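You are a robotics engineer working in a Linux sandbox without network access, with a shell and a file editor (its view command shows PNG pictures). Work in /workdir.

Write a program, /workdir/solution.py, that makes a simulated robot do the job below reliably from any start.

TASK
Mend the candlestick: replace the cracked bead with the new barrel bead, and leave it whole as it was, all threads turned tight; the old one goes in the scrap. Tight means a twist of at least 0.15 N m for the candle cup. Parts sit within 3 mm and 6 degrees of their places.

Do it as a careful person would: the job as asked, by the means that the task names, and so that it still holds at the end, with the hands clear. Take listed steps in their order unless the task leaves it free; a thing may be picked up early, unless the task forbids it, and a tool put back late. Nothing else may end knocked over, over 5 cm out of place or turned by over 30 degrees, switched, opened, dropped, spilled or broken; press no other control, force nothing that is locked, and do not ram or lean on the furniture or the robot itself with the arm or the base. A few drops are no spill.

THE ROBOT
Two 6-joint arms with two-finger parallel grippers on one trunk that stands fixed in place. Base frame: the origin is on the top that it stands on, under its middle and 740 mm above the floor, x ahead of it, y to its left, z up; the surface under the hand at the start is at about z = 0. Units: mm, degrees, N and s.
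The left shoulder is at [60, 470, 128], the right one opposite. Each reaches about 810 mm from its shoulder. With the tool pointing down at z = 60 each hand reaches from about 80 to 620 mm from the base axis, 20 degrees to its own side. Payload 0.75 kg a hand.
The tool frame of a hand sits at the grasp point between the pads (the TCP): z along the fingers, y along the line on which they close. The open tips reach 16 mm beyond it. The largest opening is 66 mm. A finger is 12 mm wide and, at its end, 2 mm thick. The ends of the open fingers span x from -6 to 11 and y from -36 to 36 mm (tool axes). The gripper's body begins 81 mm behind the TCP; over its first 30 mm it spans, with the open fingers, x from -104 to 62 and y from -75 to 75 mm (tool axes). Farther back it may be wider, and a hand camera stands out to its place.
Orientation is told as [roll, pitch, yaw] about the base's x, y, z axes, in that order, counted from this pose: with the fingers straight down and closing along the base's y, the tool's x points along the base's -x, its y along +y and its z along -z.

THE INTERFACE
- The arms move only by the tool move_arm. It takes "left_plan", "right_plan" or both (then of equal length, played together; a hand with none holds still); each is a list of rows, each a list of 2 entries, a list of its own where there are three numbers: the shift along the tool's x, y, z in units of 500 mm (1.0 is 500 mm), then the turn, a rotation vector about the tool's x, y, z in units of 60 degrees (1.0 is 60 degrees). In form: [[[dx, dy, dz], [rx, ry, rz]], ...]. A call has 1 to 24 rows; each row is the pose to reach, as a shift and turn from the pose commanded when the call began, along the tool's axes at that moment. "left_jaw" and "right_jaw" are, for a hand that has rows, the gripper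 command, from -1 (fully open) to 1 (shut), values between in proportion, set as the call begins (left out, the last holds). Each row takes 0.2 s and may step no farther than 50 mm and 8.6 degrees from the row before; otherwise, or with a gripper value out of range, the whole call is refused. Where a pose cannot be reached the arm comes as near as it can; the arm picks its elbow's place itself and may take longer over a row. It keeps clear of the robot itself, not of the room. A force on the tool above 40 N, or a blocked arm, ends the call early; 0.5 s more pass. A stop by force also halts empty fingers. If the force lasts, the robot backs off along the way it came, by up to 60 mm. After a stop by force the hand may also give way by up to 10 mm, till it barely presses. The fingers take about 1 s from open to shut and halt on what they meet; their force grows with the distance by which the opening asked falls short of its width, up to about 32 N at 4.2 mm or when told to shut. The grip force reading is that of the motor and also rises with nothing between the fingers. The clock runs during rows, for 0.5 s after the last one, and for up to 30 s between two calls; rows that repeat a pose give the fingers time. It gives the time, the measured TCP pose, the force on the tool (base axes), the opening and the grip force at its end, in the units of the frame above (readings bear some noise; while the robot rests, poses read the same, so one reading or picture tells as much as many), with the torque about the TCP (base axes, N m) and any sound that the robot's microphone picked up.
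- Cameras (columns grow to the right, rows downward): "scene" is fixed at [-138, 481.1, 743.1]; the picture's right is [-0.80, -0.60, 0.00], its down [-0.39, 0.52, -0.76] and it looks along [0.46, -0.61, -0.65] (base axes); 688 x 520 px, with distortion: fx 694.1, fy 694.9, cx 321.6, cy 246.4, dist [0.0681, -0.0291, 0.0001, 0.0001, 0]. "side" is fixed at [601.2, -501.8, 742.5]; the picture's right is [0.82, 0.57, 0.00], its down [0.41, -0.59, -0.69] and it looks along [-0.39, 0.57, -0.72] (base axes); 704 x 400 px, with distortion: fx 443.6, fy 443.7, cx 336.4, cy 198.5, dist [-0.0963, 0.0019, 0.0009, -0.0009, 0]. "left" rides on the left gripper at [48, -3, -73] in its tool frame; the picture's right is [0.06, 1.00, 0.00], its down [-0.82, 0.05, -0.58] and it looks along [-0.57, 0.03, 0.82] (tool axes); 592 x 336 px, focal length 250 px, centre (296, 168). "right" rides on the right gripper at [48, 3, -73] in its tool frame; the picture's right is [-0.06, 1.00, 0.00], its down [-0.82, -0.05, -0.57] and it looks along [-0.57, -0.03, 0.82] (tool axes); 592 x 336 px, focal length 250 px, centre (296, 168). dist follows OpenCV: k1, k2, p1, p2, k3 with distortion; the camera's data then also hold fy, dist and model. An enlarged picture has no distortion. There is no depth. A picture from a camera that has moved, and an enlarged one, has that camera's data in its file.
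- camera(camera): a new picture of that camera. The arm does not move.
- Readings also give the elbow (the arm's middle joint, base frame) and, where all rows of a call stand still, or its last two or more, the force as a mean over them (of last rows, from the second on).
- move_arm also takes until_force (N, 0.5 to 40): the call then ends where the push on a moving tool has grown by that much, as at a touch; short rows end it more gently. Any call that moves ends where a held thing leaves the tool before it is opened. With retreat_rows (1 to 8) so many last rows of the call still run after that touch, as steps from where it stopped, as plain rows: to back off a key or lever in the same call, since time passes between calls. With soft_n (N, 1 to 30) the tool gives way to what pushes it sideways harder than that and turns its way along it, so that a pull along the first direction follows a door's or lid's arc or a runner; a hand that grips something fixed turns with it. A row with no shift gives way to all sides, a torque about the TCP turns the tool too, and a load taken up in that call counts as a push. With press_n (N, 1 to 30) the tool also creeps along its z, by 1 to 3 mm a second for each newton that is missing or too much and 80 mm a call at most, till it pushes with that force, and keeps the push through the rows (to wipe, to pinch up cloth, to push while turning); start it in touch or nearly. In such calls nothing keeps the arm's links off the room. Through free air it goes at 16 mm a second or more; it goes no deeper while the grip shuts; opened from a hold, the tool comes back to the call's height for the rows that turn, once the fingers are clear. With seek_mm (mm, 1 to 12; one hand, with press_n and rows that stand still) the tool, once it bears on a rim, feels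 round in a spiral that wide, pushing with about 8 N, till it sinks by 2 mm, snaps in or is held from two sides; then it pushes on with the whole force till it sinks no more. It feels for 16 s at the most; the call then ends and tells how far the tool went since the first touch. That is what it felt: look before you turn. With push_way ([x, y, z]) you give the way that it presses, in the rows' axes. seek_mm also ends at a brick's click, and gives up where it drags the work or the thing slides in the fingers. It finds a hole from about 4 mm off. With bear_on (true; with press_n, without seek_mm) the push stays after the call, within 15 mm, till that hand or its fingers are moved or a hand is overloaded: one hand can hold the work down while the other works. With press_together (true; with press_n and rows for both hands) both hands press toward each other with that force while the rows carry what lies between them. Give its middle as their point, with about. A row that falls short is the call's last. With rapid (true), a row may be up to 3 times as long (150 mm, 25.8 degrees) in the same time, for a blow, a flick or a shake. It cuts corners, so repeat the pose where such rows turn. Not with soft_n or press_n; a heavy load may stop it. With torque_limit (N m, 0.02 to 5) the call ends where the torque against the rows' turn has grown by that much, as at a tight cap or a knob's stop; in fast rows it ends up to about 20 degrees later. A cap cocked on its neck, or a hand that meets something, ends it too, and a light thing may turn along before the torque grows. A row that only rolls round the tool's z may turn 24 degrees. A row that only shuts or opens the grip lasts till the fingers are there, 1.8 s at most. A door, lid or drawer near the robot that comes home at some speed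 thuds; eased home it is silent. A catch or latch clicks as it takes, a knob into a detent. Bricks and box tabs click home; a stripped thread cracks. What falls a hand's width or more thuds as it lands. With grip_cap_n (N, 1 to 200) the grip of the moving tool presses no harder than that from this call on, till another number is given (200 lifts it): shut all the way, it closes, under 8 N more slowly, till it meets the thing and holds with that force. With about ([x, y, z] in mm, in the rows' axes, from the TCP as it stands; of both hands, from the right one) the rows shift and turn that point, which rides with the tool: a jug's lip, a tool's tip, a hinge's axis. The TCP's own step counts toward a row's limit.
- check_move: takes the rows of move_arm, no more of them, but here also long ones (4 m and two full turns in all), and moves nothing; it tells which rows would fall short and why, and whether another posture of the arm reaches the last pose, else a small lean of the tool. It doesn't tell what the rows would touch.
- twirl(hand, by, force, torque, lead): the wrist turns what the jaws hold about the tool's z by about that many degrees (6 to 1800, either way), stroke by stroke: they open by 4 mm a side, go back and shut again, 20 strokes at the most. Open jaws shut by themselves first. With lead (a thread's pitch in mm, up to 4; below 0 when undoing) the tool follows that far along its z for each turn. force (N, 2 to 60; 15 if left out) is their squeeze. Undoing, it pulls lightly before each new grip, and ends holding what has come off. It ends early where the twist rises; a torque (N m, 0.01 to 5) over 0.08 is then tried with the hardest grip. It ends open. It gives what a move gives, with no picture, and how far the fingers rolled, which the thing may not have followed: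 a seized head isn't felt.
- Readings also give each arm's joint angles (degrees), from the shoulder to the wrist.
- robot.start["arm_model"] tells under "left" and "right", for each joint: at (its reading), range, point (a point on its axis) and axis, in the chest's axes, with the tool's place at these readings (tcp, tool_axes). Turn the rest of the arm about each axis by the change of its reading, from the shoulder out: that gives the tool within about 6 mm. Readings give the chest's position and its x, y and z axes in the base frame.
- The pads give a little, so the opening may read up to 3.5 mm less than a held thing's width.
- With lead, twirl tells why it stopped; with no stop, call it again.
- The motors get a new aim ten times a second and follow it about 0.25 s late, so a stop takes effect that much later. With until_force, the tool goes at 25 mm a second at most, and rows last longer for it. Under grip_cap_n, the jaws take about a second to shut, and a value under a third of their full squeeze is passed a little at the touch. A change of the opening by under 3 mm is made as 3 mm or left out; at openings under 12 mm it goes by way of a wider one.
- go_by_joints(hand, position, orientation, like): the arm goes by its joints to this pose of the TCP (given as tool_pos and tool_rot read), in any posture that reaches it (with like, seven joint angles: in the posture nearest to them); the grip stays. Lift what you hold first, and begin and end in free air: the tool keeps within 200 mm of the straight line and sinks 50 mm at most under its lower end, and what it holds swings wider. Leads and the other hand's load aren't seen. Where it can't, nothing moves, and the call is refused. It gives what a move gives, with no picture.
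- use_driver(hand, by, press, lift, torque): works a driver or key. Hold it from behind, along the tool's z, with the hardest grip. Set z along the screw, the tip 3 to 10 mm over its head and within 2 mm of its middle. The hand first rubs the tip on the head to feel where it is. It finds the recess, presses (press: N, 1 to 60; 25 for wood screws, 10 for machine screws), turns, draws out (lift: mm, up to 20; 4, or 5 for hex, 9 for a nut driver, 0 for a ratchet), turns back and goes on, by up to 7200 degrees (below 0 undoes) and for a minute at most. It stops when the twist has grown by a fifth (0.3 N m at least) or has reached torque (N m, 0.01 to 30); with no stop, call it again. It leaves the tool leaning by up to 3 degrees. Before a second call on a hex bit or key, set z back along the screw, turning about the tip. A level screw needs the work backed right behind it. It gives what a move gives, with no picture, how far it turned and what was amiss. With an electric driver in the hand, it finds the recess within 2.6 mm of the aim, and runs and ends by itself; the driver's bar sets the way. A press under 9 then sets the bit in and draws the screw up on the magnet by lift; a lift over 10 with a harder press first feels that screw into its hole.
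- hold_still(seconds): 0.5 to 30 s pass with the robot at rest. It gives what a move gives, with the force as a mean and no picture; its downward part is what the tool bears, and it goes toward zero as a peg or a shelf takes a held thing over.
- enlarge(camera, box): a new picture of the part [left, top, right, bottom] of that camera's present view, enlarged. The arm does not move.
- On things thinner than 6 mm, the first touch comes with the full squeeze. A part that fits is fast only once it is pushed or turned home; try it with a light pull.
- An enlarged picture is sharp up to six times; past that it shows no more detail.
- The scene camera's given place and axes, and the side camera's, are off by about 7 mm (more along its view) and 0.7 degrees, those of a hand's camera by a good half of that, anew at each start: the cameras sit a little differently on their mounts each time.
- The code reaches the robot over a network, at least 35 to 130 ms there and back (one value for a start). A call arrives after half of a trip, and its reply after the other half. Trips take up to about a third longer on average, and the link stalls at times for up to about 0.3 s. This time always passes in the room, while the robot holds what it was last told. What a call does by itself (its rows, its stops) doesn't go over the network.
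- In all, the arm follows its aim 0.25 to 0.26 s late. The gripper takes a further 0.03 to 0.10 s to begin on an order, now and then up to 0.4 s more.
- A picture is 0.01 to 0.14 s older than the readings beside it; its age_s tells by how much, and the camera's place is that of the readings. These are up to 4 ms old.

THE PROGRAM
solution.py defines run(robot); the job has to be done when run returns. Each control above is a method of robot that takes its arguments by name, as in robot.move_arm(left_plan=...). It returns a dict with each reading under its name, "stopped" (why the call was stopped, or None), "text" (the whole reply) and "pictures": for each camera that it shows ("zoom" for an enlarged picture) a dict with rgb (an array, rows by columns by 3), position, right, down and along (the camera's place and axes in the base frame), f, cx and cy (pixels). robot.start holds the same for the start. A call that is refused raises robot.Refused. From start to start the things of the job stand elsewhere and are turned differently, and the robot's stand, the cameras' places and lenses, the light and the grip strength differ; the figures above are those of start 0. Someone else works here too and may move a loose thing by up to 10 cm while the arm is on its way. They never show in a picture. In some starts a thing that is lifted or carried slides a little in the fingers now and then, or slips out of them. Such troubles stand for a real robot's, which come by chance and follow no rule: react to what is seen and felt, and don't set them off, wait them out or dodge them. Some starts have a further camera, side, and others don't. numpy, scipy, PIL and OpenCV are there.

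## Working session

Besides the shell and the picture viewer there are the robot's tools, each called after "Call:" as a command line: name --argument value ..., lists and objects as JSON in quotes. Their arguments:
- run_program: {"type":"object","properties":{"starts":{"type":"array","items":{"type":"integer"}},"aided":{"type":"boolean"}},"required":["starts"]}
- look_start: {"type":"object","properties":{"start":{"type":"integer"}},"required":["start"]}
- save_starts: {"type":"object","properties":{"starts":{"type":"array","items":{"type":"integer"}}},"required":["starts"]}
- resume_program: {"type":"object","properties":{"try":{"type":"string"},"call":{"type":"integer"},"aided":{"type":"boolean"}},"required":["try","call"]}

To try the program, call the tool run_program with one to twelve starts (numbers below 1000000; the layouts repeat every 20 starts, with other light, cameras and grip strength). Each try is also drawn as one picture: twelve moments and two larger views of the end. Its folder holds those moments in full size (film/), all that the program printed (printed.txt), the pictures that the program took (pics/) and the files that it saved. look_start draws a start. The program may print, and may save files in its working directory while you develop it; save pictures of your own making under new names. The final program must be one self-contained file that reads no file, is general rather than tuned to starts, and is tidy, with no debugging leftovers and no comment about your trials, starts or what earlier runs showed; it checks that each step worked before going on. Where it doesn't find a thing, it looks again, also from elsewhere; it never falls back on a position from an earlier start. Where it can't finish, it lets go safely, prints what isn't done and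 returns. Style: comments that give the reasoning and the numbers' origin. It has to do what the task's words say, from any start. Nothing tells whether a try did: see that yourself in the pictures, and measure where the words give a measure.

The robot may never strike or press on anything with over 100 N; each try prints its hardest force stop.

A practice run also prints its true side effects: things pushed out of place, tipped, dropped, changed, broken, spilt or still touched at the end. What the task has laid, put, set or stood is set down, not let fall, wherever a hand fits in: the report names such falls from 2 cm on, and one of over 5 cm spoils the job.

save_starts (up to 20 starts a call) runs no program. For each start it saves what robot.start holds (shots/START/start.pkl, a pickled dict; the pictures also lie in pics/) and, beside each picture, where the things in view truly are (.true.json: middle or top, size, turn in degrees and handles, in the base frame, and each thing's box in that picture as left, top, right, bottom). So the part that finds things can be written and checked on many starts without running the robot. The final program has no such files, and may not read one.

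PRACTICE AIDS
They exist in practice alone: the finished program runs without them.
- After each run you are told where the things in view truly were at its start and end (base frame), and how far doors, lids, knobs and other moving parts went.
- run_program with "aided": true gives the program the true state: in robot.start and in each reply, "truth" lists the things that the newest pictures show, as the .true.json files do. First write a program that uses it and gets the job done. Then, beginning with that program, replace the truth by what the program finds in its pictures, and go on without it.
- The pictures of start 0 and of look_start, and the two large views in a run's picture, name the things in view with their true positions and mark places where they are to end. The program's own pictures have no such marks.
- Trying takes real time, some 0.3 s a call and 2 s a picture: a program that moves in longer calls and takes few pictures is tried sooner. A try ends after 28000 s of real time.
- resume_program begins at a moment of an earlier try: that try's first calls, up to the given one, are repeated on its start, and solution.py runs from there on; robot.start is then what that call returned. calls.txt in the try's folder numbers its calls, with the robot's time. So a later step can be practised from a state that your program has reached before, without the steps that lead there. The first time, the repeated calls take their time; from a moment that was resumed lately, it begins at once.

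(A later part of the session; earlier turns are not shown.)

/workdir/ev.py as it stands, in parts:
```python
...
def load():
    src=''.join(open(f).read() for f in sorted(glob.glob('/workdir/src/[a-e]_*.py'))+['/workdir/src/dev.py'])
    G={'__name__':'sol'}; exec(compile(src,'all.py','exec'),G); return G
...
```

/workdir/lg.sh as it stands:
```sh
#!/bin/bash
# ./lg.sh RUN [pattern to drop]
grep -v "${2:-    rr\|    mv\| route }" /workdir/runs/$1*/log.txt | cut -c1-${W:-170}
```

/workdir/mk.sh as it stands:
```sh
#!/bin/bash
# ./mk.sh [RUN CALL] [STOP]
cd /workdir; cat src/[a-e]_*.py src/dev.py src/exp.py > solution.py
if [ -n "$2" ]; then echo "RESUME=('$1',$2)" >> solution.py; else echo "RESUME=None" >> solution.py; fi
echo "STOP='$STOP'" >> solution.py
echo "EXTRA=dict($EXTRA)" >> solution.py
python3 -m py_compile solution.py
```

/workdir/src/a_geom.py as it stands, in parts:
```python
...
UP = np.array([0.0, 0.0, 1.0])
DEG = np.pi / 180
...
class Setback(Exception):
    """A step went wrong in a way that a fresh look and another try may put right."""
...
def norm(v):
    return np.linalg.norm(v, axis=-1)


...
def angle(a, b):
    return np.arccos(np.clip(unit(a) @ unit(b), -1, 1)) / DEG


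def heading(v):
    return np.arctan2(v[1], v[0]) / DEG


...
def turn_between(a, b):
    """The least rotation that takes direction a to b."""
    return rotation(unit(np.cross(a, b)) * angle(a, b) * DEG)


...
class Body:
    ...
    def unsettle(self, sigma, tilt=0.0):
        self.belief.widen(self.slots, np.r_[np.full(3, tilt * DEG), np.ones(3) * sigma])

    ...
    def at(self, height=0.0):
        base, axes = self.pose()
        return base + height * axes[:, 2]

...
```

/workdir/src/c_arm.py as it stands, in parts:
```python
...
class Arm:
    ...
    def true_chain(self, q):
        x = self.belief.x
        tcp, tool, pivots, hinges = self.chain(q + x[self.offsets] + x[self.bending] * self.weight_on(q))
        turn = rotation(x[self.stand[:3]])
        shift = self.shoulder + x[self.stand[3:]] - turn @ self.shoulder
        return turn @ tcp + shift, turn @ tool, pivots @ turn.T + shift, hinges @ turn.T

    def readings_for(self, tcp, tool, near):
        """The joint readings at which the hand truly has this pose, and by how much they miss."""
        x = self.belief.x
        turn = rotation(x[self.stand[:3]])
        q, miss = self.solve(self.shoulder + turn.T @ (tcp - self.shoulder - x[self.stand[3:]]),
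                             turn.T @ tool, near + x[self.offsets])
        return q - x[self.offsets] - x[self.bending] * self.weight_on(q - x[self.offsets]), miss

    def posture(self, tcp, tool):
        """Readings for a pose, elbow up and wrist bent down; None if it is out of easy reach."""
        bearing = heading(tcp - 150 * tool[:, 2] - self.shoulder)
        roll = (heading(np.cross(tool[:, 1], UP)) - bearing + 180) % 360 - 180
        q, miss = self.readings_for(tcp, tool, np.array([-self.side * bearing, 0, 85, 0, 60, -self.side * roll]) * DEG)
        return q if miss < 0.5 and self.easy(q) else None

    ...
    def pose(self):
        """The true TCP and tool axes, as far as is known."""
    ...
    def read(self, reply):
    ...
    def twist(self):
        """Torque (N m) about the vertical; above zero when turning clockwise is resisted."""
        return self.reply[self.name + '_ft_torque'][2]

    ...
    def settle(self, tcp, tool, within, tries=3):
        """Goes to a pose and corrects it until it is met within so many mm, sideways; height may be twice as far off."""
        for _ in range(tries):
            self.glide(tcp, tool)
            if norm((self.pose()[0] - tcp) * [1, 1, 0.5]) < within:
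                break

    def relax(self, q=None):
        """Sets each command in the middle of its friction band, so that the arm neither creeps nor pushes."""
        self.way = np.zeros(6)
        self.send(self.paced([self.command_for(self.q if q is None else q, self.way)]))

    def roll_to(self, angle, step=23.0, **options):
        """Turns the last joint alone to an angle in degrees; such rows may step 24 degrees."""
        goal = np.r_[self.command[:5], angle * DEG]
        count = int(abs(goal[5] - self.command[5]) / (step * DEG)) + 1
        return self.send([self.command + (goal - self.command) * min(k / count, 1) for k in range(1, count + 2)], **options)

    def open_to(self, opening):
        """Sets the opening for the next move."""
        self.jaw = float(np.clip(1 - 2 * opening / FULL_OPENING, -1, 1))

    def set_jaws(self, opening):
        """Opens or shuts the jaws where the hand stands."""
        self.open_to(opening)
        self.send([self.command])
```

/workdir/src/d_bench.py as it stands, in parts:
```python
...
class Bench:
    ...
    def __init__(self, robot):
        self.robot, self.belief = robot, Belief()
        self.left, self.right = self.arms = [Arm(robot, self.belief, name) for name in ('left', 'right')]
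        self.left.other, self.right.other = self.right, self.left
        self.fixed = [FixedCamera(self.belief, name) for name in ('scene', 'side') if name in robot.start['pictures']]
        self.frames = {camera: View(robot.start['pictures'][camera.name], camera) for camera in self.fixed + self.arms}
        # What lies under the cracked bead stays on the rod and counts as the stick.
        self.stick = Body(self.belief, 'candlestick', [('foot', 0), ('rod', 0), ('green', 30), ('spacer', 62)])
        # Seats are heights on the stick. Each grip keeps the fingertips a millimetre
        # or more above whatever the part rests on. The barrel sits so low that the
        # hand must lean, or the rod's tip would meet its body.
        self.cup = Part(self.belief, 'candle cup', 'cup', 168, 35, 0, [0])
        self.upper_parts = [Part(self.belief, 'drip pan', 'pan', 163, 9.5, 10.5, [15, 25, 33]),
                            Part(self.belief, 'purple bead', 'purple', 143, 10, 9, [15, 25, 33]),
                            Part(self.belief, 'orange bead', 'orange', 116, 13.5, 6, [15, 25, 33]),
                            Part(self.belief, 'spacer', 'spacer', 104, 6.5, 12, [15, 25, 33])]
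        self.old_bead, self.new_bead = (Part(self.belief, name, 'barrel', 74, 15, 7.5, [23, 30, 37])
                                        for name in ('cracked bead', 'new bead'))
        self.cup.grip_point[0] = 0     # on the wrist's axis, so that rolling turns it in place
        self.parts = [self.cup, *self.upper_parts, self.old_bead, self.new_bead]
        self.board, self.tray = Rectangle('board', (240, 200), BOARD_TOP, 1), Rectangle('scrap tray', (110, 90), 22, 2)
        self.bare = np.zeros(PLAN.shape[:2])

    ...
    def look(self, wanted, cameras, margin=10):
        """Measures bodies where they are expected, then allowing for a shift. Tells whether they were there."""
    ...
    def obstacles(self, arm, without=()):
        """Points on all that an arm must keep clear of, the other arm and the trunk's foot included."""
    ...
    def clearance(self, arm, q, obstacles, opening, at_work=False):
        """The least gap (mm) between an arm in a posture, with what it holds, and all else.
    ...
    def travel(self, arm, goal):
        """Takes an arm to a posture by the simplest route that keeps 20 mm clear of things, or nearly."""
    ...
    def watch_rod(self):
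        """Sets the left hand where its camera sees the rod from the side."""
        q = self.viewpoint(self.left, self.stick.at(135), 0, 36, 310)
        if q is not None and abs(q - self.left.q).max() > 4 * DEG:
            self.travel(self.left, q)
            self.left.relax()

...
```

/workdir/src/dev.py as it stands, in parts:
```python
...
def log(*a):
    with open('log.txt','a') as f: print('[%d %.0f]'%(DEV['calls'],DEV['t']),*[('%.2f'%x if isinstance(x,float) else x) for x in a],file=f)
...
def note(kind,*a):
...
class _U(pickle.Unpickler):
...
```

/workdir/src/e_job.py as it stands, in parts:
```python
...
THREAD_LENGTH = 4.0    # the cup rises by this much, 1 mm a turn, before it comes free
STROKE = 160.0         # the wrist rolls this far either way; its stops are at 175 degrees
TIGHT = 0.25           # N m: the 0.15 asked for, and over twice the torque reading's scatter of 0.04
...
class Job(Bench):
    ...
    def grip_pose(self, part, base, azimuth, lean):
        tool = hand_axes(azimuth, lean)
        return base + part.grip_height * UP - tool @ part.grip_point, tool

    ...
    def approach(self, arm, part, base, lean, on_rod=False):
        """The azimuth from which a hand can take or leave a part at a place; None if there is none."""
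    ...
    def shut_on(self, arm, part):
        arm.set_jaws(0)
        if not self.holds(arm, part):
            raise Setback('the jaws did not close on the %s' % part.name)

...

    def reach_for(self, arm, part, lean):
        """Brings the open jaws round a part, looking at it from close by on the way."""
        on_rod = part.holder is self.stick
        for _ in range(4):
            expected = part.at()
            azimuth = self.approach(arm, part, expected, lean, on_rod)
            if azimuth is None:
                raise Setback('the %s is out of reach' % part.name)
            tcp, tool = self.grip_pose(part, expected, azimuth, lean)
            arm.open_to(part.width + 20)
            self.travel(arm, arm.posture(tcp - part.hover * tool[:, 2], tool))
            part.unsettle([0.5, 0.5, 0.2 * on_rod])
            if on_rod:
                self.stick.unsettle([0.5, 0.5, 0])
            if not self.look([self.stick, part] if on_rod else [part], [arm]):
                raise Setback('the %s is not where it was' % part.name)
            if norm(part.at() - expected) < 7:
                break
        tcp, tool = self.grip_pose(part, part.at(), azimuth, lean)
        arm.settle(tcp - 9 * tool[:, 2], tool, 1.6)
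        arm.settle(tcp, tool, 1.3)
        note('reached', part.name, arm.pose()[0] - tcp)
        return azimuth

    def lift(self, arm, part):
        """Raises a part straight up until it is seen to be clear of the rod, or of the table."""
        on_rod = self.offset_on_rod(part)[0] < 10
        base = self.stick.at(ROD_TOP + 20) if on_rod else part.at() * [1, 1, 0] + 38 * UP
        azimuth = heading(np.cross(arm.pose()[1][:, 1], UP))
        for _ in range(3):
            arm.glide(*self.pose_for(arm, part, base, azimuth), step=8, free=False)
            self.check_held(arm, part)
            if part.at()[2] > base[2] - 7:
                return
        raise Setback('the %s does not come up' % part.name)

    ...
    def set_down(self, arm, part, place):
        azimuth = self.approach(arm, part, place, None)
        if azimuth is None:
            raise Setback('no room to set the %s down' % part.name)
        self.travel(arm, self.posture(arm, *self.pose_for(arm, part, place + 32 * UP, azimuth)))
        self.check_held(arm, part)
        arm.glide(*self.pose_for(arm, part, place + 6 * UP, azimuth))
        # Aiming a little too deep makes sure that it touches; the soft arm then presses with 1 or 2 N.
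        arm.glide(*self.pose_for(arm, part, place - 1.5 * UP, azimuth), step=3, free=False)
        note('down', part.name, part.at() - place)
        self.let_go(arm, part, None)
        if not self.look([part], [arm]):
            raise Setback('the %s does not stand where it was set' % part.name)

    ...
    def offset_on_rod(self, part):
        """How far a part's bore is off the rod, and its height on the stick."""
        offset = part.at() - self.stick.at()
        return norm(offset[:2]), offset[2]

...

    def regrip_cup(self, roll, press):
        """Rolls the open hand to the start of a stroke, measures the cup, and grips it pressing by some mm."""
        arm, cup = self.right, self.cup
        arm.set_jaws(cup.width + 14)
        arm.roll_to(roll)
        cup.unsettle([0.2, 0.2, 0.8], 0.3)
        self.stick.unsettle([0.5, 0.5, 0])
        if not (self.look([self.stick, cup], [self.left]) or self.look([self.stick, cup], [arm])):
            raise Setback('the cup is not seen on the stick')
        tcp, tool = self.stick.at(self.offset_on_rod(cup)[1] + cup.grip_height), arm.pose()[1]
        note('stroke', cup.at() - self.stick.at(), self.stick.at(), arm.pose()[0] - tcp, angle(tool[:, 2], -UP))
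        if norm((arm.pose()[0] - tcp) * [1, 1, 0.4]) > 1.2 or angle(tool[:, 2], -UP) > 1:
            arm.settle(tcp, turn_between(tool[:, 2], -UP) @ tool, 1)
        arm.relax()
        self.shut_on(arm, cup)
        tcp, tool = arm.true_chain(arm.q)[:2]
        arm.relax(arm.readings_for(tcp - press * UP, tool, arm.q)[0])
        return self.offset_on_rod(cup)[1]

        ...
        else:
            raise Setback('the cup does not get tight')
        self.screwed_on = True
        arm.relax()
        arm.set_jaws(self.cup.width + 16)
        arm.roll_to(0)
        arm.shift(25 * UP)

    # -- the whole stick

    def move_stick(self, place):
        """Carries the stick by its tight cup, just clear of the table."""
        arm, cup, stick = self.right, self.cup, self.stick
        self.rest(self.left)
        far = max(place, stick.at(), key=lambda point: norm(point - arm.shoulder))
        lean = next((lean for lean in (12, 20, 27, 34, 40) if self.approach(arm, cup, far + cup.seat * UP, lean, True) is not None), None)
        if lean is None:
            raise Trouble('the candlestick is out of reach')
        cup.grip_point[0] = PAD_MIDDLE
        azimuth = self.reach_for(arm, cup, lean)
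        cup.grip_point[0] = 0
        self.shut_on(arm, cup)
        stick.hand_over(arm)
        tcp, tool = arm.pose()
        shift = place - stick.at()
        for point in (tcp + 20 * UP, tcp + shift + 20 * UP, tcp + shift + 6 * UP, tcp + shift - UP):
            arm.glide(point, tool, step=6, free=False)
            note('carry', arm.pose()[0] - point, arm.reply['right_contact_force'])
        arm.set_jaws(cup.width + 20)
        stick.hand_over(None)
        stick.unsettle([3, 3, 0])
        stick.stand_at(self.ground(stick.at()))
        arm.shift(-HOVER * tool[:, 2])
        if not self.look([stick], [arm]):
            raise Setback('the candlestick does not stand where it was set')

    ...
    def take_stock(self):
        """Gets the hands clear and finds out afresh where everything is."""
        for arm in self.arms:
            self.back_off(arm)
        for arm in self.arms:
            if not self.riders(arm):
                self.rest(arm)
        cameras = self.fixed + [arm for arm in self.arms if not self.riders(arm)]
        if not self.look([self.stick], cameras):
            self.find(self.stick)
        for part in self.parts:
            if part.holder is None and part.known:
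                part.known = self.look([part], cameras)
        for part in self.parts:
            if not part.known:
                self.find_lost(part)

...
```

```bash
cd /workdir && cat > sc.sh <<'E'
#!/bin/bash
# compact: move lines followed by truth
grep -v "    rr\| route " /workdir/runs/$1*/log.txt | sed "s/lag \[[^]]*\]//; s/('andle cup', /cup(/; s/('tick foot', /foot(/; s/\.0,/,/g; s/\.0)/)/g; s/  */ /g" | awk '/ truth /{sub(/.*truth/,""); if($0!=last) printf "%s",$0; last=$0; next}{printf "\n%s",substr($0,1,130)}'
E
chmod +x sc.sh; ./sc.sh 020 | tail -42
```

```text
[354 516] mv r [ 294.7 -143.7 204.9] lean 0.4 F [0.2, 0.8, 0.8] Tz 0.08 w 28.50 
[354 516] running 0.08
[356 517] mv r [ 294.9 -142.4 204.7] lean 0.7 F [3.2, 3.1, 1.6] Tz 0.06 w 45.60 
[358 520] mv r [ 294.5 -143.2 203.9] lean 0.5 F [1.6, 1.8, 1.1] Tz -0.04 w 45.60 
[359 520] fit [6] l BAD 172/198 5/11 s0 stick [ 294.6 -143.2 -0.0] 0.0 e[-10 -3 0] t0; e cup [ 293.9 -143.7 171.0] 1.3 e[-11 -3 2]
[359 520] fit [7] l BAD 173/198 7/12 s0 stick [ 294.6 -143.2 -0.0] 0.0 e[-10 -3 0] t0; e cup [ 293.9 -143.8 170.6] 1.3 e[-11 -4 2]
[360 520] fit [8] r ok 179/220 47/61 s5 stick [ 296.5 -141.3 -0.0] 0.0 e[-8 -1 0] t0; e cup [ 296.0 -141.7 169.2] 1.2 e[-9 -1 0] t
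[360 520] stroke [ -0.5 -0.4 169.2] [ 296.5 -141.3 -0.0] [-1.9 -1.6 -0.4] 0.60
[362 523] mv r [ 296.0 -141.2 203.6] lean 0.3 F [-3.9, -5.4, -3.9] Tz -0.05 w 45.60 
[364 524] mv r [ 295.6 -141.7 203.7] lean 0.1 F [-1.3, -2.3, -2.3] Tz 0.01 w 45.60 
[366 525] mv r [ 296.0 -142.0 203.9] lean 0.1 F [0.7, 1.8, -0.1] Tz -0.04 w 28.50 
[368 526] mv r [ 296.1 -142.0 203.9] lean 0.1 F [1.6, 2.7, 7.1] Tz -0.10 w 28.50  [cup(305, -140, 188, -126), foot(305, -140, 88, -90)]
[370 530] mv r [ 295.7 -141.2 203.1] lean 0.4 F [0.2, 1.1, 2.2] Tz 0.03 w 28.10 
[370 530] running 0.03
[372 532] mv r [ 295.2 -141.6 203.2] lean 0.2 F [-2.8, -3.9, -2.5] Tz 0.06 w 46.00 
[374 535] mv r [ 295.9 -141.6 202.2] lean 0.3 F [1.8, 1.8, 1.5] Tz -0.07 w 46.00 
[375 535] fit [9] l BAD 171/197 6/11 s16 stick [ 294.6 -142.8 -0.0] 0.0 e[-10 -3 0] t0; e cup [ 293.9 -143.3 170.1] 1.4 e[-11 -3 2
[375 535] fit [10] l BAD 171/196 6/10 s2 stick [ 294.5 -143.0 -0.0] 0.0 e[-10 -3 0] t0; e cup [ 293.9 -143.5 170.1] 1.3 e[-11 -3 2
[376 535] fit [11] r ok 180/224 46/58 s2 stick [ 296.6 -141.0 -0.0] 0.0 e[-8 -1 0] t0; e cup [ 296.2 -141.3 168.4] 1.0 e[-9 -1 0] 
[376 535] stroke [ -0.5 -0.3 168.4] [ 296.6 -141.0 -0.0] [-0.6 -0.5 -1.4] 0.33
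[378 537] mv r [ 295.9 -141.7 202.0] lean 0.3 F [0.1, 1.4, -1.6] Tz -0.07 w 46.00 
[380 538] mv r [ 295.8 -141.6 202.0] lean 0.3 F [1.4, 1.8, 0.2] Tz 0.03 w 28.10 
[382 539] mv r [ 295.9 -141.6 202.0] lean 0.3 F [1, 2.5, 1.9] Tz 0.08 w 28.10  [cup(305, -139, 188, 13), foot(305, -139, 88, -91)]
[384 542] mv r [ 294.4 -141.4 201.5] lean 0.4 F [0.8, 2.1, 4.3] Tz -0.25 w 28.10 ['stopped in row 11 (right hand): the torque grew
[385 543] mv r [ 294.4 -141.4 201.5] lean 0.3 F [0.9, 1.2, 0.5] Tz 0.05 w 28.10 
[385 543] twist 59.76 -0.03 [cup(305, -139, 188, 6), foot(305, -139, 88, -91)]
[387 544] mv r [ 294.4 -141.4 201.5] lean 0.4 F [0, 0, 0.9] Tz 0.25 w 28.10 
[387 544] twist 67.19 0.17 [cup(305, -139, 188, -2), foot(305, -139, 88, -91)]
[389 546] mv r [ 294.4 -141.3 201.5] lean 0.4 F [-0.3, -2, -1.1] Tz 0.26 w 28.10 
[389 546] twist 75.41 0.18 [cup(305, -139, 188, -10), foot(305, -139, 88, -91)]
[391 547] mv r [ 294.6 -141.4 201.4] lean 0.4 F [1.5, 1.1, -0.1] Tz 0.31 w 28.10 
[391 547] twist 83.28 0.23 [cup(305, -140, 188, -18), foot(305, -140, 88, -91)]
[393 549] mv r [ 294.8 -141.5 201.4] lean 0.4 F [2.5, 3, 0.1] Tz 0.35 w 28.10 
[393 549] twist 91.20 0.27 [cup(305, -140, 188, -26), foot(305, -140, 88, -92)]
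[395 550] mv r [ 295.0 -141.7 201.2] lean 0.4 F [1.9, 0, -0.9] Tz 0.35 w 28.10 
[395 550] twist 99.26 0.27
[397 551] mv r [ 295.0 -141.7 201.2] lean 0.4 F [0.8, 0.8, 0.1] Tz 0.06 w 28.10 
[399 552] mv r [ 294.8 -142.0 201.3] lean 0.4 F [-0.5, 0.2, -1.3] Tz -0.02 w 48.00 
[401 554] mv r [ 295.1 -141.5 201.2] lean 0.5 F [3.6, 4.2, 2.2] Tz -0.06 w 48.00 
[403 556] mv r [ 295.4 -141.7 225.4] lean 0.6 F [-1.7, -1.7, -2.3] Tz 0.01 w 48.00 
[405 559] mv l [186.7 300.1 279.2] lean 3.7 F [0.9, -2.2, -0.3] Tz -0.07 w 65.90 
[407 562] mv r [ 186.7 -308.2 280.7] lean 3.4 F [2.3, 3, 3.1] Tz 0.06 w 48.00 
```

```bash
cd /workdir && python3 - <<'E'
s=open('src/e_job.py').read()
a=s.index("    def regrip_cup("); b=s.index("    # -- the whole stick")
s=s[:a]+'''    def grip_cup(self, roll, press):
        """Rolls the open hand to the start of a stroke, centres it over the stick, and grips the cup."""
        arm, cup = self.right, self.cup
        arm.set_jaws(cup.width + 14)
        arm.roll_to(roll)
        self.stick.unsettle([0.5, 0.5, 0])
        if not (self.look([self.stick], [self.left]) or self.look([self.stick], self.fixed)):
            raise Setback('the candlestick is not where it was')
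        tcp, tool = self.stick.at(cup.seat + THREAD_LENGTH / 2 + cup.grip_height), arm.pose()[1]
        note('stroke', self.stick.at(), arm.pose()[0] - tcp, angle(tool[:, 2], -UP))
        if norm((arm.pose()[0] - tcp) * [1, 1, 0.35]) > 1.4 or angle(tool[:, 2], -UP) > 1:
            arm.settle(tcp, turn_between(tool[:, 2], -UP) @ tool, 1.1)
        arm.relax()
        self.shut_on(arm, cup)
        arm.press_down(press)

    def release_cup(self):
        arm = self.right
        arm.relax()
        arm.set_jaws(self.cup.width + 16)
        arm.roll_to(0)

    def cup_height(self):
        """Measures the cup's height on the stick from just above it."""
        self.cup.unsettle([0.3, 0.3, 3], 0.5)
        self.hover_over(self.right, self.cup, 0)
        note('cup height', self.offset_on_rod(self.cup)[1])
        return self.offset_on_rod(self.cup)[1]

    def unscrew(self):
        """Turns the cup until two more strokes raise it no further; on its thread they raise it by 1.8 mm."""
        self.watch_rod()
        before = self.cup_height()
        for strokes in (5, 2, 2, 2, 2):
            self.reach_for(self.right, self.cup, 0)
            for stroke in range(strokes):
                # While the cup is still tight, pressing keeps the foot from turning along.
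                self.grip_cup(STROKE, 6 if stroke == 0 and before < self.cup.seat + 1.5 else 1)
                self.right.roll_to(-STROKE)
            self.release_cup()
            height = self.cup_height()
            if height > self.cup.seat + THREAD_LENGTH / 2 and height - before < 0.9:
                self.screwed_on = False
                return
            before = height
        raise Setback('the cup does not come loose')

    def screw_tight(self):
        """Screws the cup down in whole strokes, and at the seat in small steps until the twist is there."""
        arm, running, twists = self.right, [], []
        self.watch_rod()
        self.reach_for(arm, self.cup, 0)
        self.grip_cup(-STROKE, 2.5)
        for _ in range(40):
            if arm.q[5] > (STROKE - 9) * DEG:
                self.grip_cup(-STROKE, 6 if twists else 2.5)
            # What the wrist reads while the cup still runs freely is its own friction.
            friction = np.median(running[:3] or [0.12])
            if twists:
                arm.roll_to(arm.command[5] / DEG + 8, step=3)
            elif arm.roll_to(STROKE, torque_limit=0.12) and arm.twist() < friction + 0.15:
                running.append(arm.twist())
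                note('running', running[-1])
                continue
            else:
                arm.press_down(6)
            twists.append(arm.twist() - friction)
            note('twist', arm.q[5] / DEG, twists[-1])
            if len(twists) > 3 and np.mean(twists[-3:]) > TIGHT:
                break
            if len(twists) > 3 and np.mean(twists[-3:]) < 0.05:
                twists = []
        else:
            raise Setback('the cup does not get tight')
        self.release_cup()
        if self.cup_height() > self.cup.seat + 1.6:
            raise Setback('the cup is tight but not down on the pan')
        self.screwed_on = True

'''+s[b:]

a=s.index("    def reach_for("); b=s.index("    def lift(")
s=s[:a]+'''    def hover_over(self, arm, part, lean):
        """Looks at a part from just behind the grip, again if it was well off. Gives the hand's azimuth."""
        on_rod = part.holder is self.stick
        for _ in range(4):
            expected = part.at()
            azimuth = self.approach(arm, part, expected, lean, on_rod)
            if azimuth is None:
                raise Setback('the %s is out of reach' % part.name)
            tcp, tool = self.grip_pose(part, expected, azimuth, lean)
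            arm.open_to(part.width + 20)
            self.travel(arm, self.posture(arm, tcp - part.hover * tool[:, 2], tool))
            part.unsettle([0.5, 0.5, 0.2 * on_rod])
            if on_rod:
                self.stick.unsettle([0.5, 0.5, 0])
            if not self.look([self.stick, part] if on_rod else [part], [arm]):
                part.known = on_rod
                raise Setback('the %s is not where it was' % part.name)
            if norm(part.at() - expected) < 7:
                break
        return azimuth

    def reach_for(self, arm, part, lean):
        """Brings the open jaws round a part."""
        azimuth = self.hover_over(arm, part, lean)
        tcp, tool = self.grip_pose(part, part.at(), azimuth, lean)
        arm.settle(tcp - 9 * tool[:, 2], tool, 1.6)
        arm.settle(tcp, tool, 1.3)
        note('reached', part.name, arm.pose()[0] - tcp)

'''+s[b:]
s=s.replace("azimuth = self.reach_for(arm, cup, lean)","self.reach_for(arm, cup, lean)")
s=s.replace('''        if not self.look([part], [arm]):
            raise Setback('the %s does not stand where it was set' % part.name)''','''        part.known = self.look([part], [arm])
        if not part.known:
            raise Setback('the %s does not stand where it was set' % part.name)''')
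s=s.replace('''        for part in self.parts:
            if part.holder is None and part.known:
                part.known = self.look([part], cameras)
''','')
open('src/e_job.py','w').write(s)

s=open('src/c_arm.py').read()
s=s.replace('''    def roll_to(self''','''    def press_down(self, depth):
        """Aims some mm below what the hand rests on; the soft arm then presses with about 1.3 N a mm."""
        tcp, tool = self.true_chain(self.q)[:2]
        self.relax(self.readings_for(tcp - depth * UP, tool, self.q)[0])

    def roll_to(self''')
open('src/c_arm.py','w').write(s)

s=open('src/d_bench.py').read()
s=s.replace("168, 35, 0, [0])","168, 32, 0, [0])")
open('src/d_bench.py','w').write(s)
E
./mk.sh
```

```text
(no output)
```

Call:
run_program --starts '[0,1,9]' --aided true

```text
start 0: the program ran to its end; ended at 1216 s after 768 calls; force stops 0; side effects: candle foot was pushed out of place; picture: runs/021_start0/film.png
truly, at the start (base frame, mm): green ball bead middle [305.0, -40.0, 46.0], turned -90.0 degrees; brass spacer middle [305.0, -40.0, 68.0], turned -90.0 degrees; barrel bead middle [264.0, 175.0, 15.0], turned -21.0 degrees; brass spacer middle [305.0, -40.0, 110.0], turned -90.0 degrees; orange ball bead middle [305.0, -40.0, 129.0], turned -90.0 degrees; purple cone bead middle [305.0, -40.0, 153.0], turned -90.0 degrees; drip pan middle [305.0, -40.0, 170.0], turned -90.0 degrees; candle cup middle [305.0, -40.0, 188.0], turned -90.0 degrees; cracked bead middle [305.0, -40.0, 89.0], turned -90.0 degrees; scrap top [365.0, 160.0, 4.0], turned -90.0 degrees; candlestick foot middle [305.0, -40.0, 88.0], turned -90.0 degrees; scrap tray middle [365.0, 160.0, 11.0], turned -90.0 degrees; bead board middle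 [300.0, -255.0, 3.0], turned -90.0 degrees; leaflet middle [547.0, -82.0, 133.0], turned -89.0 degrees; square stone middle [253.0, 502.0, 13.0], turned -101.0 degrees; oval stone middle [193.0, 502.0, 14.0], turned -112.0 degrees
truly, at the end (base frame, mm): green ball bead middle [289.0, -90.0, 46.0], turned -132.0 degrees; brass spacer middle [289.0, -90.0, 68.0], turned -132.0 degrees; barrel bead middle [288.0, -90.0, 89.0], turned -67.0 degrees; brass spacer middle [288.0, -89.0, 110.0], turned -133.0 degrees; orange ball bead middle [288.0, -90.0, 129.0], turned -133.0 degrees; purple cone bead middle [289.0, -90.0, 153.0], turned -134.0 degrees; drip pan middle [289.0, -90.0, 170.0], turned -154.0 degrees; candle cup middle [289.0, -89.0, 187.0], turned 164.0 degrees; cracked bead middle [366.0, 154.0, 19.0], turned -10.0 degrees; scrap top [365.0, 160.0, 4.0], turned -90.0 degrees; bead board middle [297.0, -252.0, 3.0], turned -90.0 degrees; oval stone middle [193.0, 502.0, 14.0], turned -112.0 degrees; square stone middle [253.0, 502.0, 13.0], turned -101.0 degrees; scrap tray middle [365.0, 160.0, 11.0], turned -90.0 degrees; candlestick foot middle [289.0, -89.0, 88.0], turned -132.0 degrees; square stone middle [193.0, 560.0, 13.0], turned -73.0 degrees
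setback 1077 put the candlestick back : the candlestick does not stand where it was set
setback 1148 put the candlestick back : the candlestick does not stand where it was set
setback 1180 put the candlestick back : the candlestick does not stand where it was set
setback 1211 put the candlestick back : the candlestick does not stand where it was set
done 1215.6 68

start 1: the program ran to its end; ended at 184 s after 121 calls; force stops 0; side effects: none; picture: runs/021_start1/film.png
truly, at the start (base frame, mm): green ball bead middle [355.0, 10.0, 46.0], turned -90.0 degrees; brass spacer middle [355.0, 10.0, 68.0], turned -90.0 degrees; barrel bead middle [321.0, 133.0, 15.0], turned 75.0 degrees; brass spacer middle [355.0, 10.0, 110.0], turned -90.0 degrees; orange ball bead middle [355.0, 10.0, 129.0], turned -90.0 degrees; purple cone bead middle [355.0, 10.0, 153.0], turned -90.0 degrees; drip pan middle [355.0, 10.0, 170.0], turned -90.0 degrees; candle cup middle [355.0, 10.0, 188.0], turned -90.0 degrees; cracked bead middle [355.0, 10.0, 89.0], turned -90.0 degrees; scrap top [415.0, 210.0, 4.0], turned -90.0 degrees; candlestick foot middle [355.0, 10.0, 88.0], turned -90.0 degrees; scrap tray middle [415.0, 210.0, 11.0], turned -90.0 degrees; bead board middle [350.0, -205.0, 3.0], turned -90.0 degrees; leaflet middle [612.0, 22.0, 133.0], turned -90.0 degrees
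truly, at the end (base frame, mm): green ball bead middle [308.0, 17.0, 46.0], turned -71.0 degrees; brass spacer middle [308.0, 16.0, 68.0], turned -71.0 degrees; barrel bead middle [321.0, 133.0, 15.0], turned 75.0 degrees; brass spacer middle [308.0, 16.0, 110.0], turned -71.0 degrees; orange ball bead middle [308.0, 16.0, 129.0], turned -72.0 degrees; purple cone bead middle [309.0, 16.0, 153.0], turned -72.0 degrees; drip pan middle [309.0, 16.0, 170.0], turned -72.0 degrees; candle cup middle [308.0, 17.0, 188.0], turned -102.0 degrees; cracked bead middle [308.0, 16.0, 89.0], turned -71.0 degrees; scrap top [415.0, 210.0, 4.0], turned -90.0 degrees; bead board middle [350.0, -205.0, 3.0], turned -90.0 degrees; scrap tray middle [415.0, 210.0, 11.0], turned -90.0 degrees; oval stone middle [243.0, 552.0, 14.0], turned -112.0 degrees; square stone middle [303.0, 552.0, 13.0], turned -101.0 degrees; candlestick foot middle [308.0, 17.0, 88.0], turned -71.0 degrees; square stone middle [243.0, 610.0, 13.0], turned -73.0 degrees
setback 79 draw the candlestick nearer : the candlestick does not stand where it was set
setback 117 draw the candlestick nearer : the candlestick does not stand where it was set
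setback 148 draw the candlestick nearer : the candlestick does not stand where it was set
setback 180 draw the candlestick nearer : the candlestick does not stand where it was set
done 184.0 14

start 9: the program ran to its end; ended at 593 s after 392 calls; force stops 0; side effects: none; picture: runs/021_start9/film.png
truly, at the start (base frame, mm): green ball bead middle [305.0, -90.0, 46.0], turned -90.0 degrees; brass spacer middle [305.0, -90.0, 68.0], turned -90.0 degrees; barrel bead middle [202.0, 162.0, 15.0], turned 70.0 degrees; brass spacer middle [305.0, -90.0, 110.0], turned -90.0 degrees; orange ball bead middle [305.0, -90.0, 129.0], turned -90.0 degrees; purple cone bead middle [305.0, -90.0, 153.0], turned -90.0 degrees; drip pan middle [305.0, -90.0, 170.0], turned -90.0 degrees; candle cup middle [305.0, -90.0, 188.0], turned -90.0 degrees; cracked bead middle [305.0, -90.0, 89.0], turned -90.0 degrees; scrap top [365.0, 110.0, 4.0], turned -90.0 degrees; candlestick foot middle [305.0, -90.0, 88.0], turned -90.0 degrees; scrap tray middle [365.0, 110.0, 11.0], turned -90.0 degrees; leaflet middle [552.0, -106.0, 133.0], turned -87.0 degrees; bead board middle [300.0, -305.0, 3.0], turned -90.0 degrees
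truly, at the end (base frame, mm): green ball bead middle [305.0, -94.0, 46.0], turned -95.0 degrees; brass spacer middle [305.0, -94.0, 68.0], turned -95.0 degrees; barrel bead middle [305.0, -93.0, 89.0], turned 43.0 degrees; brass spacer middle [305.0, -93.0, 110.0], turned -94.0 degrees; orange ball bead middle [306.0, -93.0, 129.0], turned -95.0 degrees; purple cone bead middle [306.0, -93.0, 153.0], turned -94.0 degrees; drip pan middle [306.0, -94.0, 170.0], turned -94.0 degrees; candle cup middle [305.0, -94.0, 188.0], turned -108.0 degrees; cracked bead middle [364.0, 103.0, 19.0], turned -125.0 degrees; scrap top [365.0, 110.0, 4.0], turned -90.0 degrees; bead board middle [297.0, -300.0, 3.0], turned -90.0 degrees; square stone middle [253.0, 452.0, 13.0], turned -101.0 degrees; stone board middle [223.0, 510.0, 3.0], turned -90.0 degrees; candlestick foot middle [305.0, -94.0, 88.0], turned -95.0 degrees; scrap tray middle [365.0, 110.0, 11.0], turned -90.0 degrees; jewel box lid middle [375.0, 510.0, 23.0], turned -90.0 degrees
setback 317 put on the new bead : the rod is out of reach
done 592.6 28
```

```bash
cd /workdir && grep "=====\|SETBACK" runs/021_start0/log.txt | cut -c1-90; echo; W=170 ./lg.sh 021_start1 "    rr\| route " | sed -n '/===== draw/,$p' | sed 's/lag.*\] //' | cut -c1-150 | head -42
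```

```text
[0 0] ===== look over the table
[31 52] ===== draw the candlestick nearer
[45 76] ===== draw the candlestick nearer
[58 96] ===== draw the candlestick nearer
[70 115] ===== draw the candlestick nearer
[82 134] ===== draw the candlestick nearer
[94 153] ===== draw the candlestick nearer
[106 171] ===== draw the candlestick nearer
[118 190] ===== draw the candlestick nearer
[130 208] ===== draw the candlestick nearer
[142 226] ===== draw the candlestick nearer
[154 245] ===== draw the candlestick nearer
[166 263] ===== draw the candlestick nearer
[178 281] ===== unscrew the candle cup
[251 393] ===== take off the candle cup
[264 412] ===== take off the drip pan
[278 436] ===== take off the purple bead
[292 460] ===== take off the orange bead
[306 484] ===== take off the spacer
[322 514] ===== put the cracked bead in the scrap
[336 540] ===== put the cracked bead in the scrap
[351 568] ===== put on the new bead
[377 611] ===== put on the spacer
[401 648] ===== put on the orange bead
[423 680] ===== put on the purple bead
[443 709] ===== put on the drip pan
[463 739] ===== put on the candle cup
[482 766] ===== screw the candle cup tight
[554 878] ===== put the candlestick back
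[567 900] ===== put the candlestick back
[579 919] ===== put the candlestick back
[591 937] ===== put the candlestick back
[604 957] ===== put the candlestick back
[616 976] ===== put the candlestick back
[630 998] ===== put the candlestick back
[642 1017] ===== put the candlestick back
[654 1036] ===== put the candlestick back
[667 1057] ===== put the candlestick back
[679 1078] SETBACK the candlestick does not stand where it was set
[679 1078] ===== take stock
[691 1083] ===== put the candlestick back
[703 1110] ===== put the candlestick back
[715 1129] ===== put the candlestick back
[727 1149] SETBACK the candlestick does not stand where it was set
[727 1149] ===== take stock
[735 1156] ===== put the candlestick back
[747 1181] SETBACK the candlestick does not stand where it was set
[747 1181] ===== take stock
[755 1188] ===== put the candlestick back
[767 1212] SETBACK the candlestick does not stand where it was set

[31 52] ===== draw the candlestick nearer
[32 58]     mv r [349.2   4.7 227.8] lean 12.4 F [0.8, 1.8, 2.1] Tz -0.11 w 52.10 
[33 58]   fit [15] r ok 200/269 48/66 s19 stick [348.5   4.2   0.0] 0.0 e[-7 -6  0] t0; e cup [348.4   4.1 168.3] 0.1 e[-7 -6  0] t0
[34 60]     mv r [349.4   4.0 206.4] lean 11.6 F [7.1, 10.7, 3.5] Tz 0.03 w 52.10 
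[35 62]     mv r [349.6   4.4 210.7] lean 12.1 F [7.3, 11.3, 3.6] Tz 0.06 w 52.10 
[36 64]     mv r [349.0   5.7 199.2] lean 11.9 F [7.9, 11.0, 4.4] Tz -0.08 w 52.10 
[36 64] reached candle cup [-0.7 -0.5 -1.6]
[37 65]     mv r [348.9   5.7 199.3] lean 12.1 F [-0.7, -1.2, -0.5] Tz -0.11 w 28.70 
[38 67]     mv r [347.2   2.9 200.6] lean 9.5 F [-7.8, -12.5, -11.6] Tz 0.00 w 28.70 
[38 67] carry [ -1.6  -2.8 -18.7] [-7.8, -12.5, -11.6]
[39 72]     mv r [243.4 -40.2 206.1] lean 10.9 F [10.4, 11.4, -6.0] Tz 0.02 w 29.70 
[39 72] carry [ 15.0  -5.7 -13.2] [10.4, 11.4, -6.0]
[40 74]     mv r [243.3 -40.1 205.9] lean 12.5 F [7.9, 7.9, 2.0] Tz -0.03 w 29.70 
[40 74] carry [14.9 -5.6  0.6] [7.9, 7.9, 2.0]
[41 76]     mv r [243.4 -38.2 205.8] lean 13.4 F [6.6, 3.3, 9.8] Tz -0.15 w 29.70 
[41 76] carry [15.0 -3.8  7.5] [6.6, 3.3, 9.8]
[42 77]     mv r [225.0 -34.0 201.0] lean 12.4 F [0.6, 1.4, 1.9] Tz -0.02 w 51.80 
[43 80]     mv r [218.6 -44.7 238.2] lean 11.6 F [0.4, -0.1, -3.8] Tz 0.03 w 51.80 
[44 80]   fit [16] r BAD 33/293 s71 stick [243.4 -42.9  -0.0] 0.0 e[-72 -57   0] t0
[44 80]   fit [17] r BAD 46/287 s16 stick [244.7 -47.5  -0.0] 0.0 e[-70 -61   0] t0
[44 80] SETBACK the candlestick does not stand where it was set
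[44 80] ===== take stock
[45 81]     mv l [186.7 298.9 281.9] lean 3.9 F [1.1, -1.0, 0.9] Tz -0.11 w 66.10 
[46 82]     mv r [218.4 -44.7 239.2] lean 11.7 F [0.0, 0.2, -3.0] Tz 0.00 w 51.80 
[47 84]     mv r [214.2 -50.5 262.4] lean 11.5 F [0.7, -0.4, -3.5] Tz -0.03 w 51.80 
[48 87]     mv r [ 197.4 -307.1  282.5] lean 8.1 F [2.2, 3.2, 2.6] Tz 0.13 w 51.80 
[52 87]   fit [18, 19, 20, 21] sslr BAD 23/818 s70 stick [269.6 -34.6  -0.0] 0.0 e[-45 -49   0] t0
[52 87]   fit [22, 23, 24, 25] sslr BAD 17/789 s107 stick [276.5 -35.4  -0.0] 0.0 e[-38 -49   0] t0
[57 87]   fit [26] s ok 255/307 s1 stick [309.7   9.0  -0.0] 0.0 e[-5 -5  0] t0
[57 87] ===== draw the candlestick nearer
[58 94]     mv r [307.7   7.6 226.1] lean 12.1 F [6.1, 11.6, 4.9] Tz -0.06 w 51.80 
[59 94]   fit [27] r ok 209/272 48/66 s13 stick [309.7   6.8   0.0] 0.0 e[-5 -7  0] t0; e cup [309.7   6.7 168.3] 0.1 e[-5 -7  0] t0
[60 96]     mv r [308.8   6.2 210.5] lean 11.9 F [5.5, 11.2, 3.0] Tz -0.07 w 51.80 
[61 98]     mv r [309.0   6.9 211.6] lean 12.2 F [-5.5, -7.5, -3.2] Tz 0.05 w 51.80 
[62 99]     mv r [311.0   8.3 205.2] lean 12.3 F [0.0, 1.4, 2.3] Tz 0.04 w 51.80 
[63 101]     mv r [311.4   8.3 203.1] lean 12.4 F [-2.5, -0.6, 1.3] Tz -0.05 w 51.80 
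[64 102]     mv r [311.5   8.4 201.8] lean 12.3 F [1.8, 1.9, 2.3] Tz -0.07 w 51.80 
[64 102] reached candle cup [ 0.6 -0.5  1.0]
[65 103]     mv r [310.5   9.0 201.5] lean 12.3 F [-0.3, 0.5, 3.0] Tz -0.03 w 28.70 
[66 105]     mv r [309.4   7.2 202.4] lean 9.7 F [-5.3, -11.0, -17.6] Tz 0.01 w 28.70 
[66 105] carry [ -1.1  -1.8 -19.1] [-5.3, -11.0, -17.6]
[67 110]     mv r [246.5 -39.1 208.6] lean 11.1 F [10.6, 10.1, -4.6] Tz 0.01 w 29.40 
```

```bash
cd /workdir && W=170 ./lg.sh 021_start9 | grep "=====\|SETBACK\|held\|plan" | cut -c1-100 | grep -v "=====" | head -70
```

```text
[109 166] plan candle cup right 0 [ 372.0 -240.0    6.0]
[115 173] held candle cup [ 0.0  0.0 11.4] 0.60
[117 178] held candle cup [ 0.1  0.0 11.3] 0.26
[122 185] plan drip pan right 15 [ 372.0 -324.0    6.0]
[129 196] held drip pan [ 0.3 -0.1  1.4] 14.92
[131 200] held drip pan [ 1.2 -0.1  4.8] 18.42
[136 207] plan purple bead right 15 [ 300.0 -240.0    6.0]
[143 219] held purple bead [-0.1  0.1 -2.9] 15.18
[145 223] held purple bead [-0.0  0.1 -3.0] 15.59
[150 230] plan orange bead right 15 [ 228.0 -240.0    6.0]
[157 243] held orange bead [ 0.4  0.0 -1.4] 15.45
[159 247] held orange bead [ 0.4  0.0 -1.3] 15.40
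[164 254] plan spacer right 15 [156.0 -84.0   0.0]
[172 269] held spacer [-0.6 -0.0  0.4] 16.32
[174 273] held spacer [-0.7 -0.0  0.6] 16.58
[179 280] plan cracked bead right 23 [364.0 104.0   4.0]
[186 294] held cracked bead [1.8 0.2 1.1] 23.51
[188 299] held cracked bead [0.4 0.2 2.7] 23.61
[193 305] plan new bead right 23 None
[201 318] held new bead [ 1.7  0.0 -3.3] 22.93
[201 318] SETBACK the rod is out of reach
[204 320] held new bead [ 1.9  0.0 -3.5] 22.89
[207 320] plan new bead right None [156.0   0.0   0.0]
[209 324] held new bead [ 1.8  0.0 -3.4] 22.86
[214 331] plan new bead right 23 None
[220 338] held new bead [ 2.4 -0.0  0.0] 23.32
[236 363] plan spacer right 15 None
[244 378] held spacer [ 1.0 -0.1  0.6] 16.47
[259 398] plan orange bead right 15 None
[266 408] held orange bead [ 0.1  0.0 -0.1] 15.14
[279 424] plan purple bead right 15 None
[286 436] held purple bead [0.1 0.0 0.1] 15.57
[299 450] plan drip pan right 15 None
[306 463] held drip pan [ 1.3 -0.1  3.4] 15.23
[318 476] plan candle cup right 0 None
[326 491] held candle cup [-0.8  0.1 12.1] 0.45
```

```bash
cd /workdir && cat > t1.py <<'E'
from ev import *
globals().update(G)
for run in ('021_start1','021_start0'):
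    job,_,d=_U(open('runs/%s/ck/31.pkl'%run,'rb')).load()
    arm,cup=job.right,job.cup; base=job.stick.at(170); b=heading(base-arm.shoulder)
    print(run,norm((base-arm.shoulder)[:2]),b)
    for lean in (0,8,15,22,30,38,45,52,60):
        ok=[]
        for t in range(-130,131,5):
            tcp,tool=job.grip_pose(cup,base,b+t,lean); q=arm.posture(tcp,tool)
            if q is not None and q[2]>32*DEG: ok.append((t,q/DEG,job.clearance(arm,q,job.obstacles(arm,[cup,job.stick,arm.other]),50,True)))
        print(lean,(ok[0][0],ok[-1][0],len(ok),ok[0][1],ok[len(ok)//2][1],round(min(o[2] for o in ok))) if ok else None)
E
python3 t1.py; grep -h "mv r" runs/020_start4/log.txt | head -0; sed -n 1,12p runs/020_start4/calls.txt | cut -c1-200
```

```text
021_start1 556.5087319399474 58.67680488139582
0 None
8 (-30, 30, 13, array([58.5, 41.3, 32.1,  0.9, 98.1, 28.0]), array([57.0, 39.5, 35.5,  5.1, 95.4, -2.5]), 135)
15 (-60, 60, 25, array([61.8, 40.6, 34.5, -8.5, 96.6, 59.5]), array([57.0, 30.9, 51.6,  5.2, 81.0, -2.5]), 133)
22 (-70, 70, 29, array([ 64.6,  41.1,  35.2, -16.5,  96.6,  70.9]), array([56.9, 24.7, 63.2,  5.2, 68.5, -2.5]), 117)
30 (-75, 75, 31, array([ 67.4,  41.5,  36.8, -25.1,  96.2,  77.6]), array([56.9, 19.2, 74.2,  5.2, 55.0, -2.5]), 109)
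38 (-80, 80, 33, array([ 69.8,  44.3,  34.8, -33.6,  98.8,  82.8]), array([56.9, 14.8, 83.7,  5.2, 41.9, -2.5]), 99)
45 (-80, 80, 33, array([ 71.8,  43.6,  39.1, -40.3,  96.9,  85.6]), array([56.9, 11.9, 90.9,  5.2, 30.5, -2.5]), 76)
52 (-80, 80, 33, array([ 73.4,  43.5,  42.7, -47.0,  95.8,  88.5]), array([56.9,  9.9, 97.4,  5.2, 19.0, -2.6]), 56)
60 (-85, 85, 32, array([ 74.8,  49.6,  35.9, -55.1, 101.7,  89.9]), array([ 52.4,   9.3, 103.0,  61.1,  13.6, -64.9]), 25)
021_start0 493.22022687145136 60.81807588991799
0 (-85, 90, 36, array([58.8, 28.1, 54.3,  3.8, 97.6, 83.9]), array([58.8, 28.0, 54.3,  3.8, 97.6, -6.1]), 119)
8 (-85, 85, 35, array([62.0, 27.5, 55.5, -4.2, 96.5, 86.3]), array([58.8, 21.2, 65.7,  3.8, 85.1, -1.1]), 135)
15 (-85, 85, 35, array([ 64.9,  27.3,  56.8, -11.2,  95.8,  88.5]), array([58.8, 15.9, 74.6,  3.9, 74.5, -1.2]), 133)
22 (-85, 85, 35, array([ 67.6,  27.4,  58.1, -18.2,  95.3,  90.9]), array([58.7, 11.3, 82.6,  4.0, 64.1, -1.3]), 126)
30 (-85, 85, 35, array([ 70.5,  27.7,  59.8, -26.1,  95.2,  93.8]), array([58.7,  6.8, 91.2,  4.1, 52.1, -1.4]), 116)
38 (-80, 85, 34, array([ 73.3,  25.9,  65.7, -34.0,  91.2,  93.8]), array([ 57.1,   3.2,  98.9,  10.7,  40.5, -11.8]), 90)
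45 (-80, 85, 34, array([ 75.5,  26.5,  67.8, -40.8,  91.3,  97.1]), array([ 56.7,   0.7, 105.2,  14.8,  30.0, -15.7]), 67)
52 (-80, 85, 34, array([ 77.4,  27.4,  69.8, -47.4,  91.9, 100.4]), array([ 56.4,  -1.1, 111.1,  23.4,  19.5, -24.3]), 45)
60 (-80, 85, 31, array([ 79.2,  28.8,  72.0, -54.8,  93.1, 104.1]), array([ 53.4,  -1.6, 116.4,  71.4,  15.4, -75.8]), 22)
1 0.8 s go_by_joints
2 1.6 s go_by_joints
3 1.7 s enlarge
4 5.1 s move_arm
5 8.0 s move_arm
6 8.0 s enlarge
7 8.3 s enlarge
8 12.7 s move_arm
9 12.7 s enlarge
10 15.8 s move_arm
11 15.9 s enlarge
12 21.6 s move_arm
```

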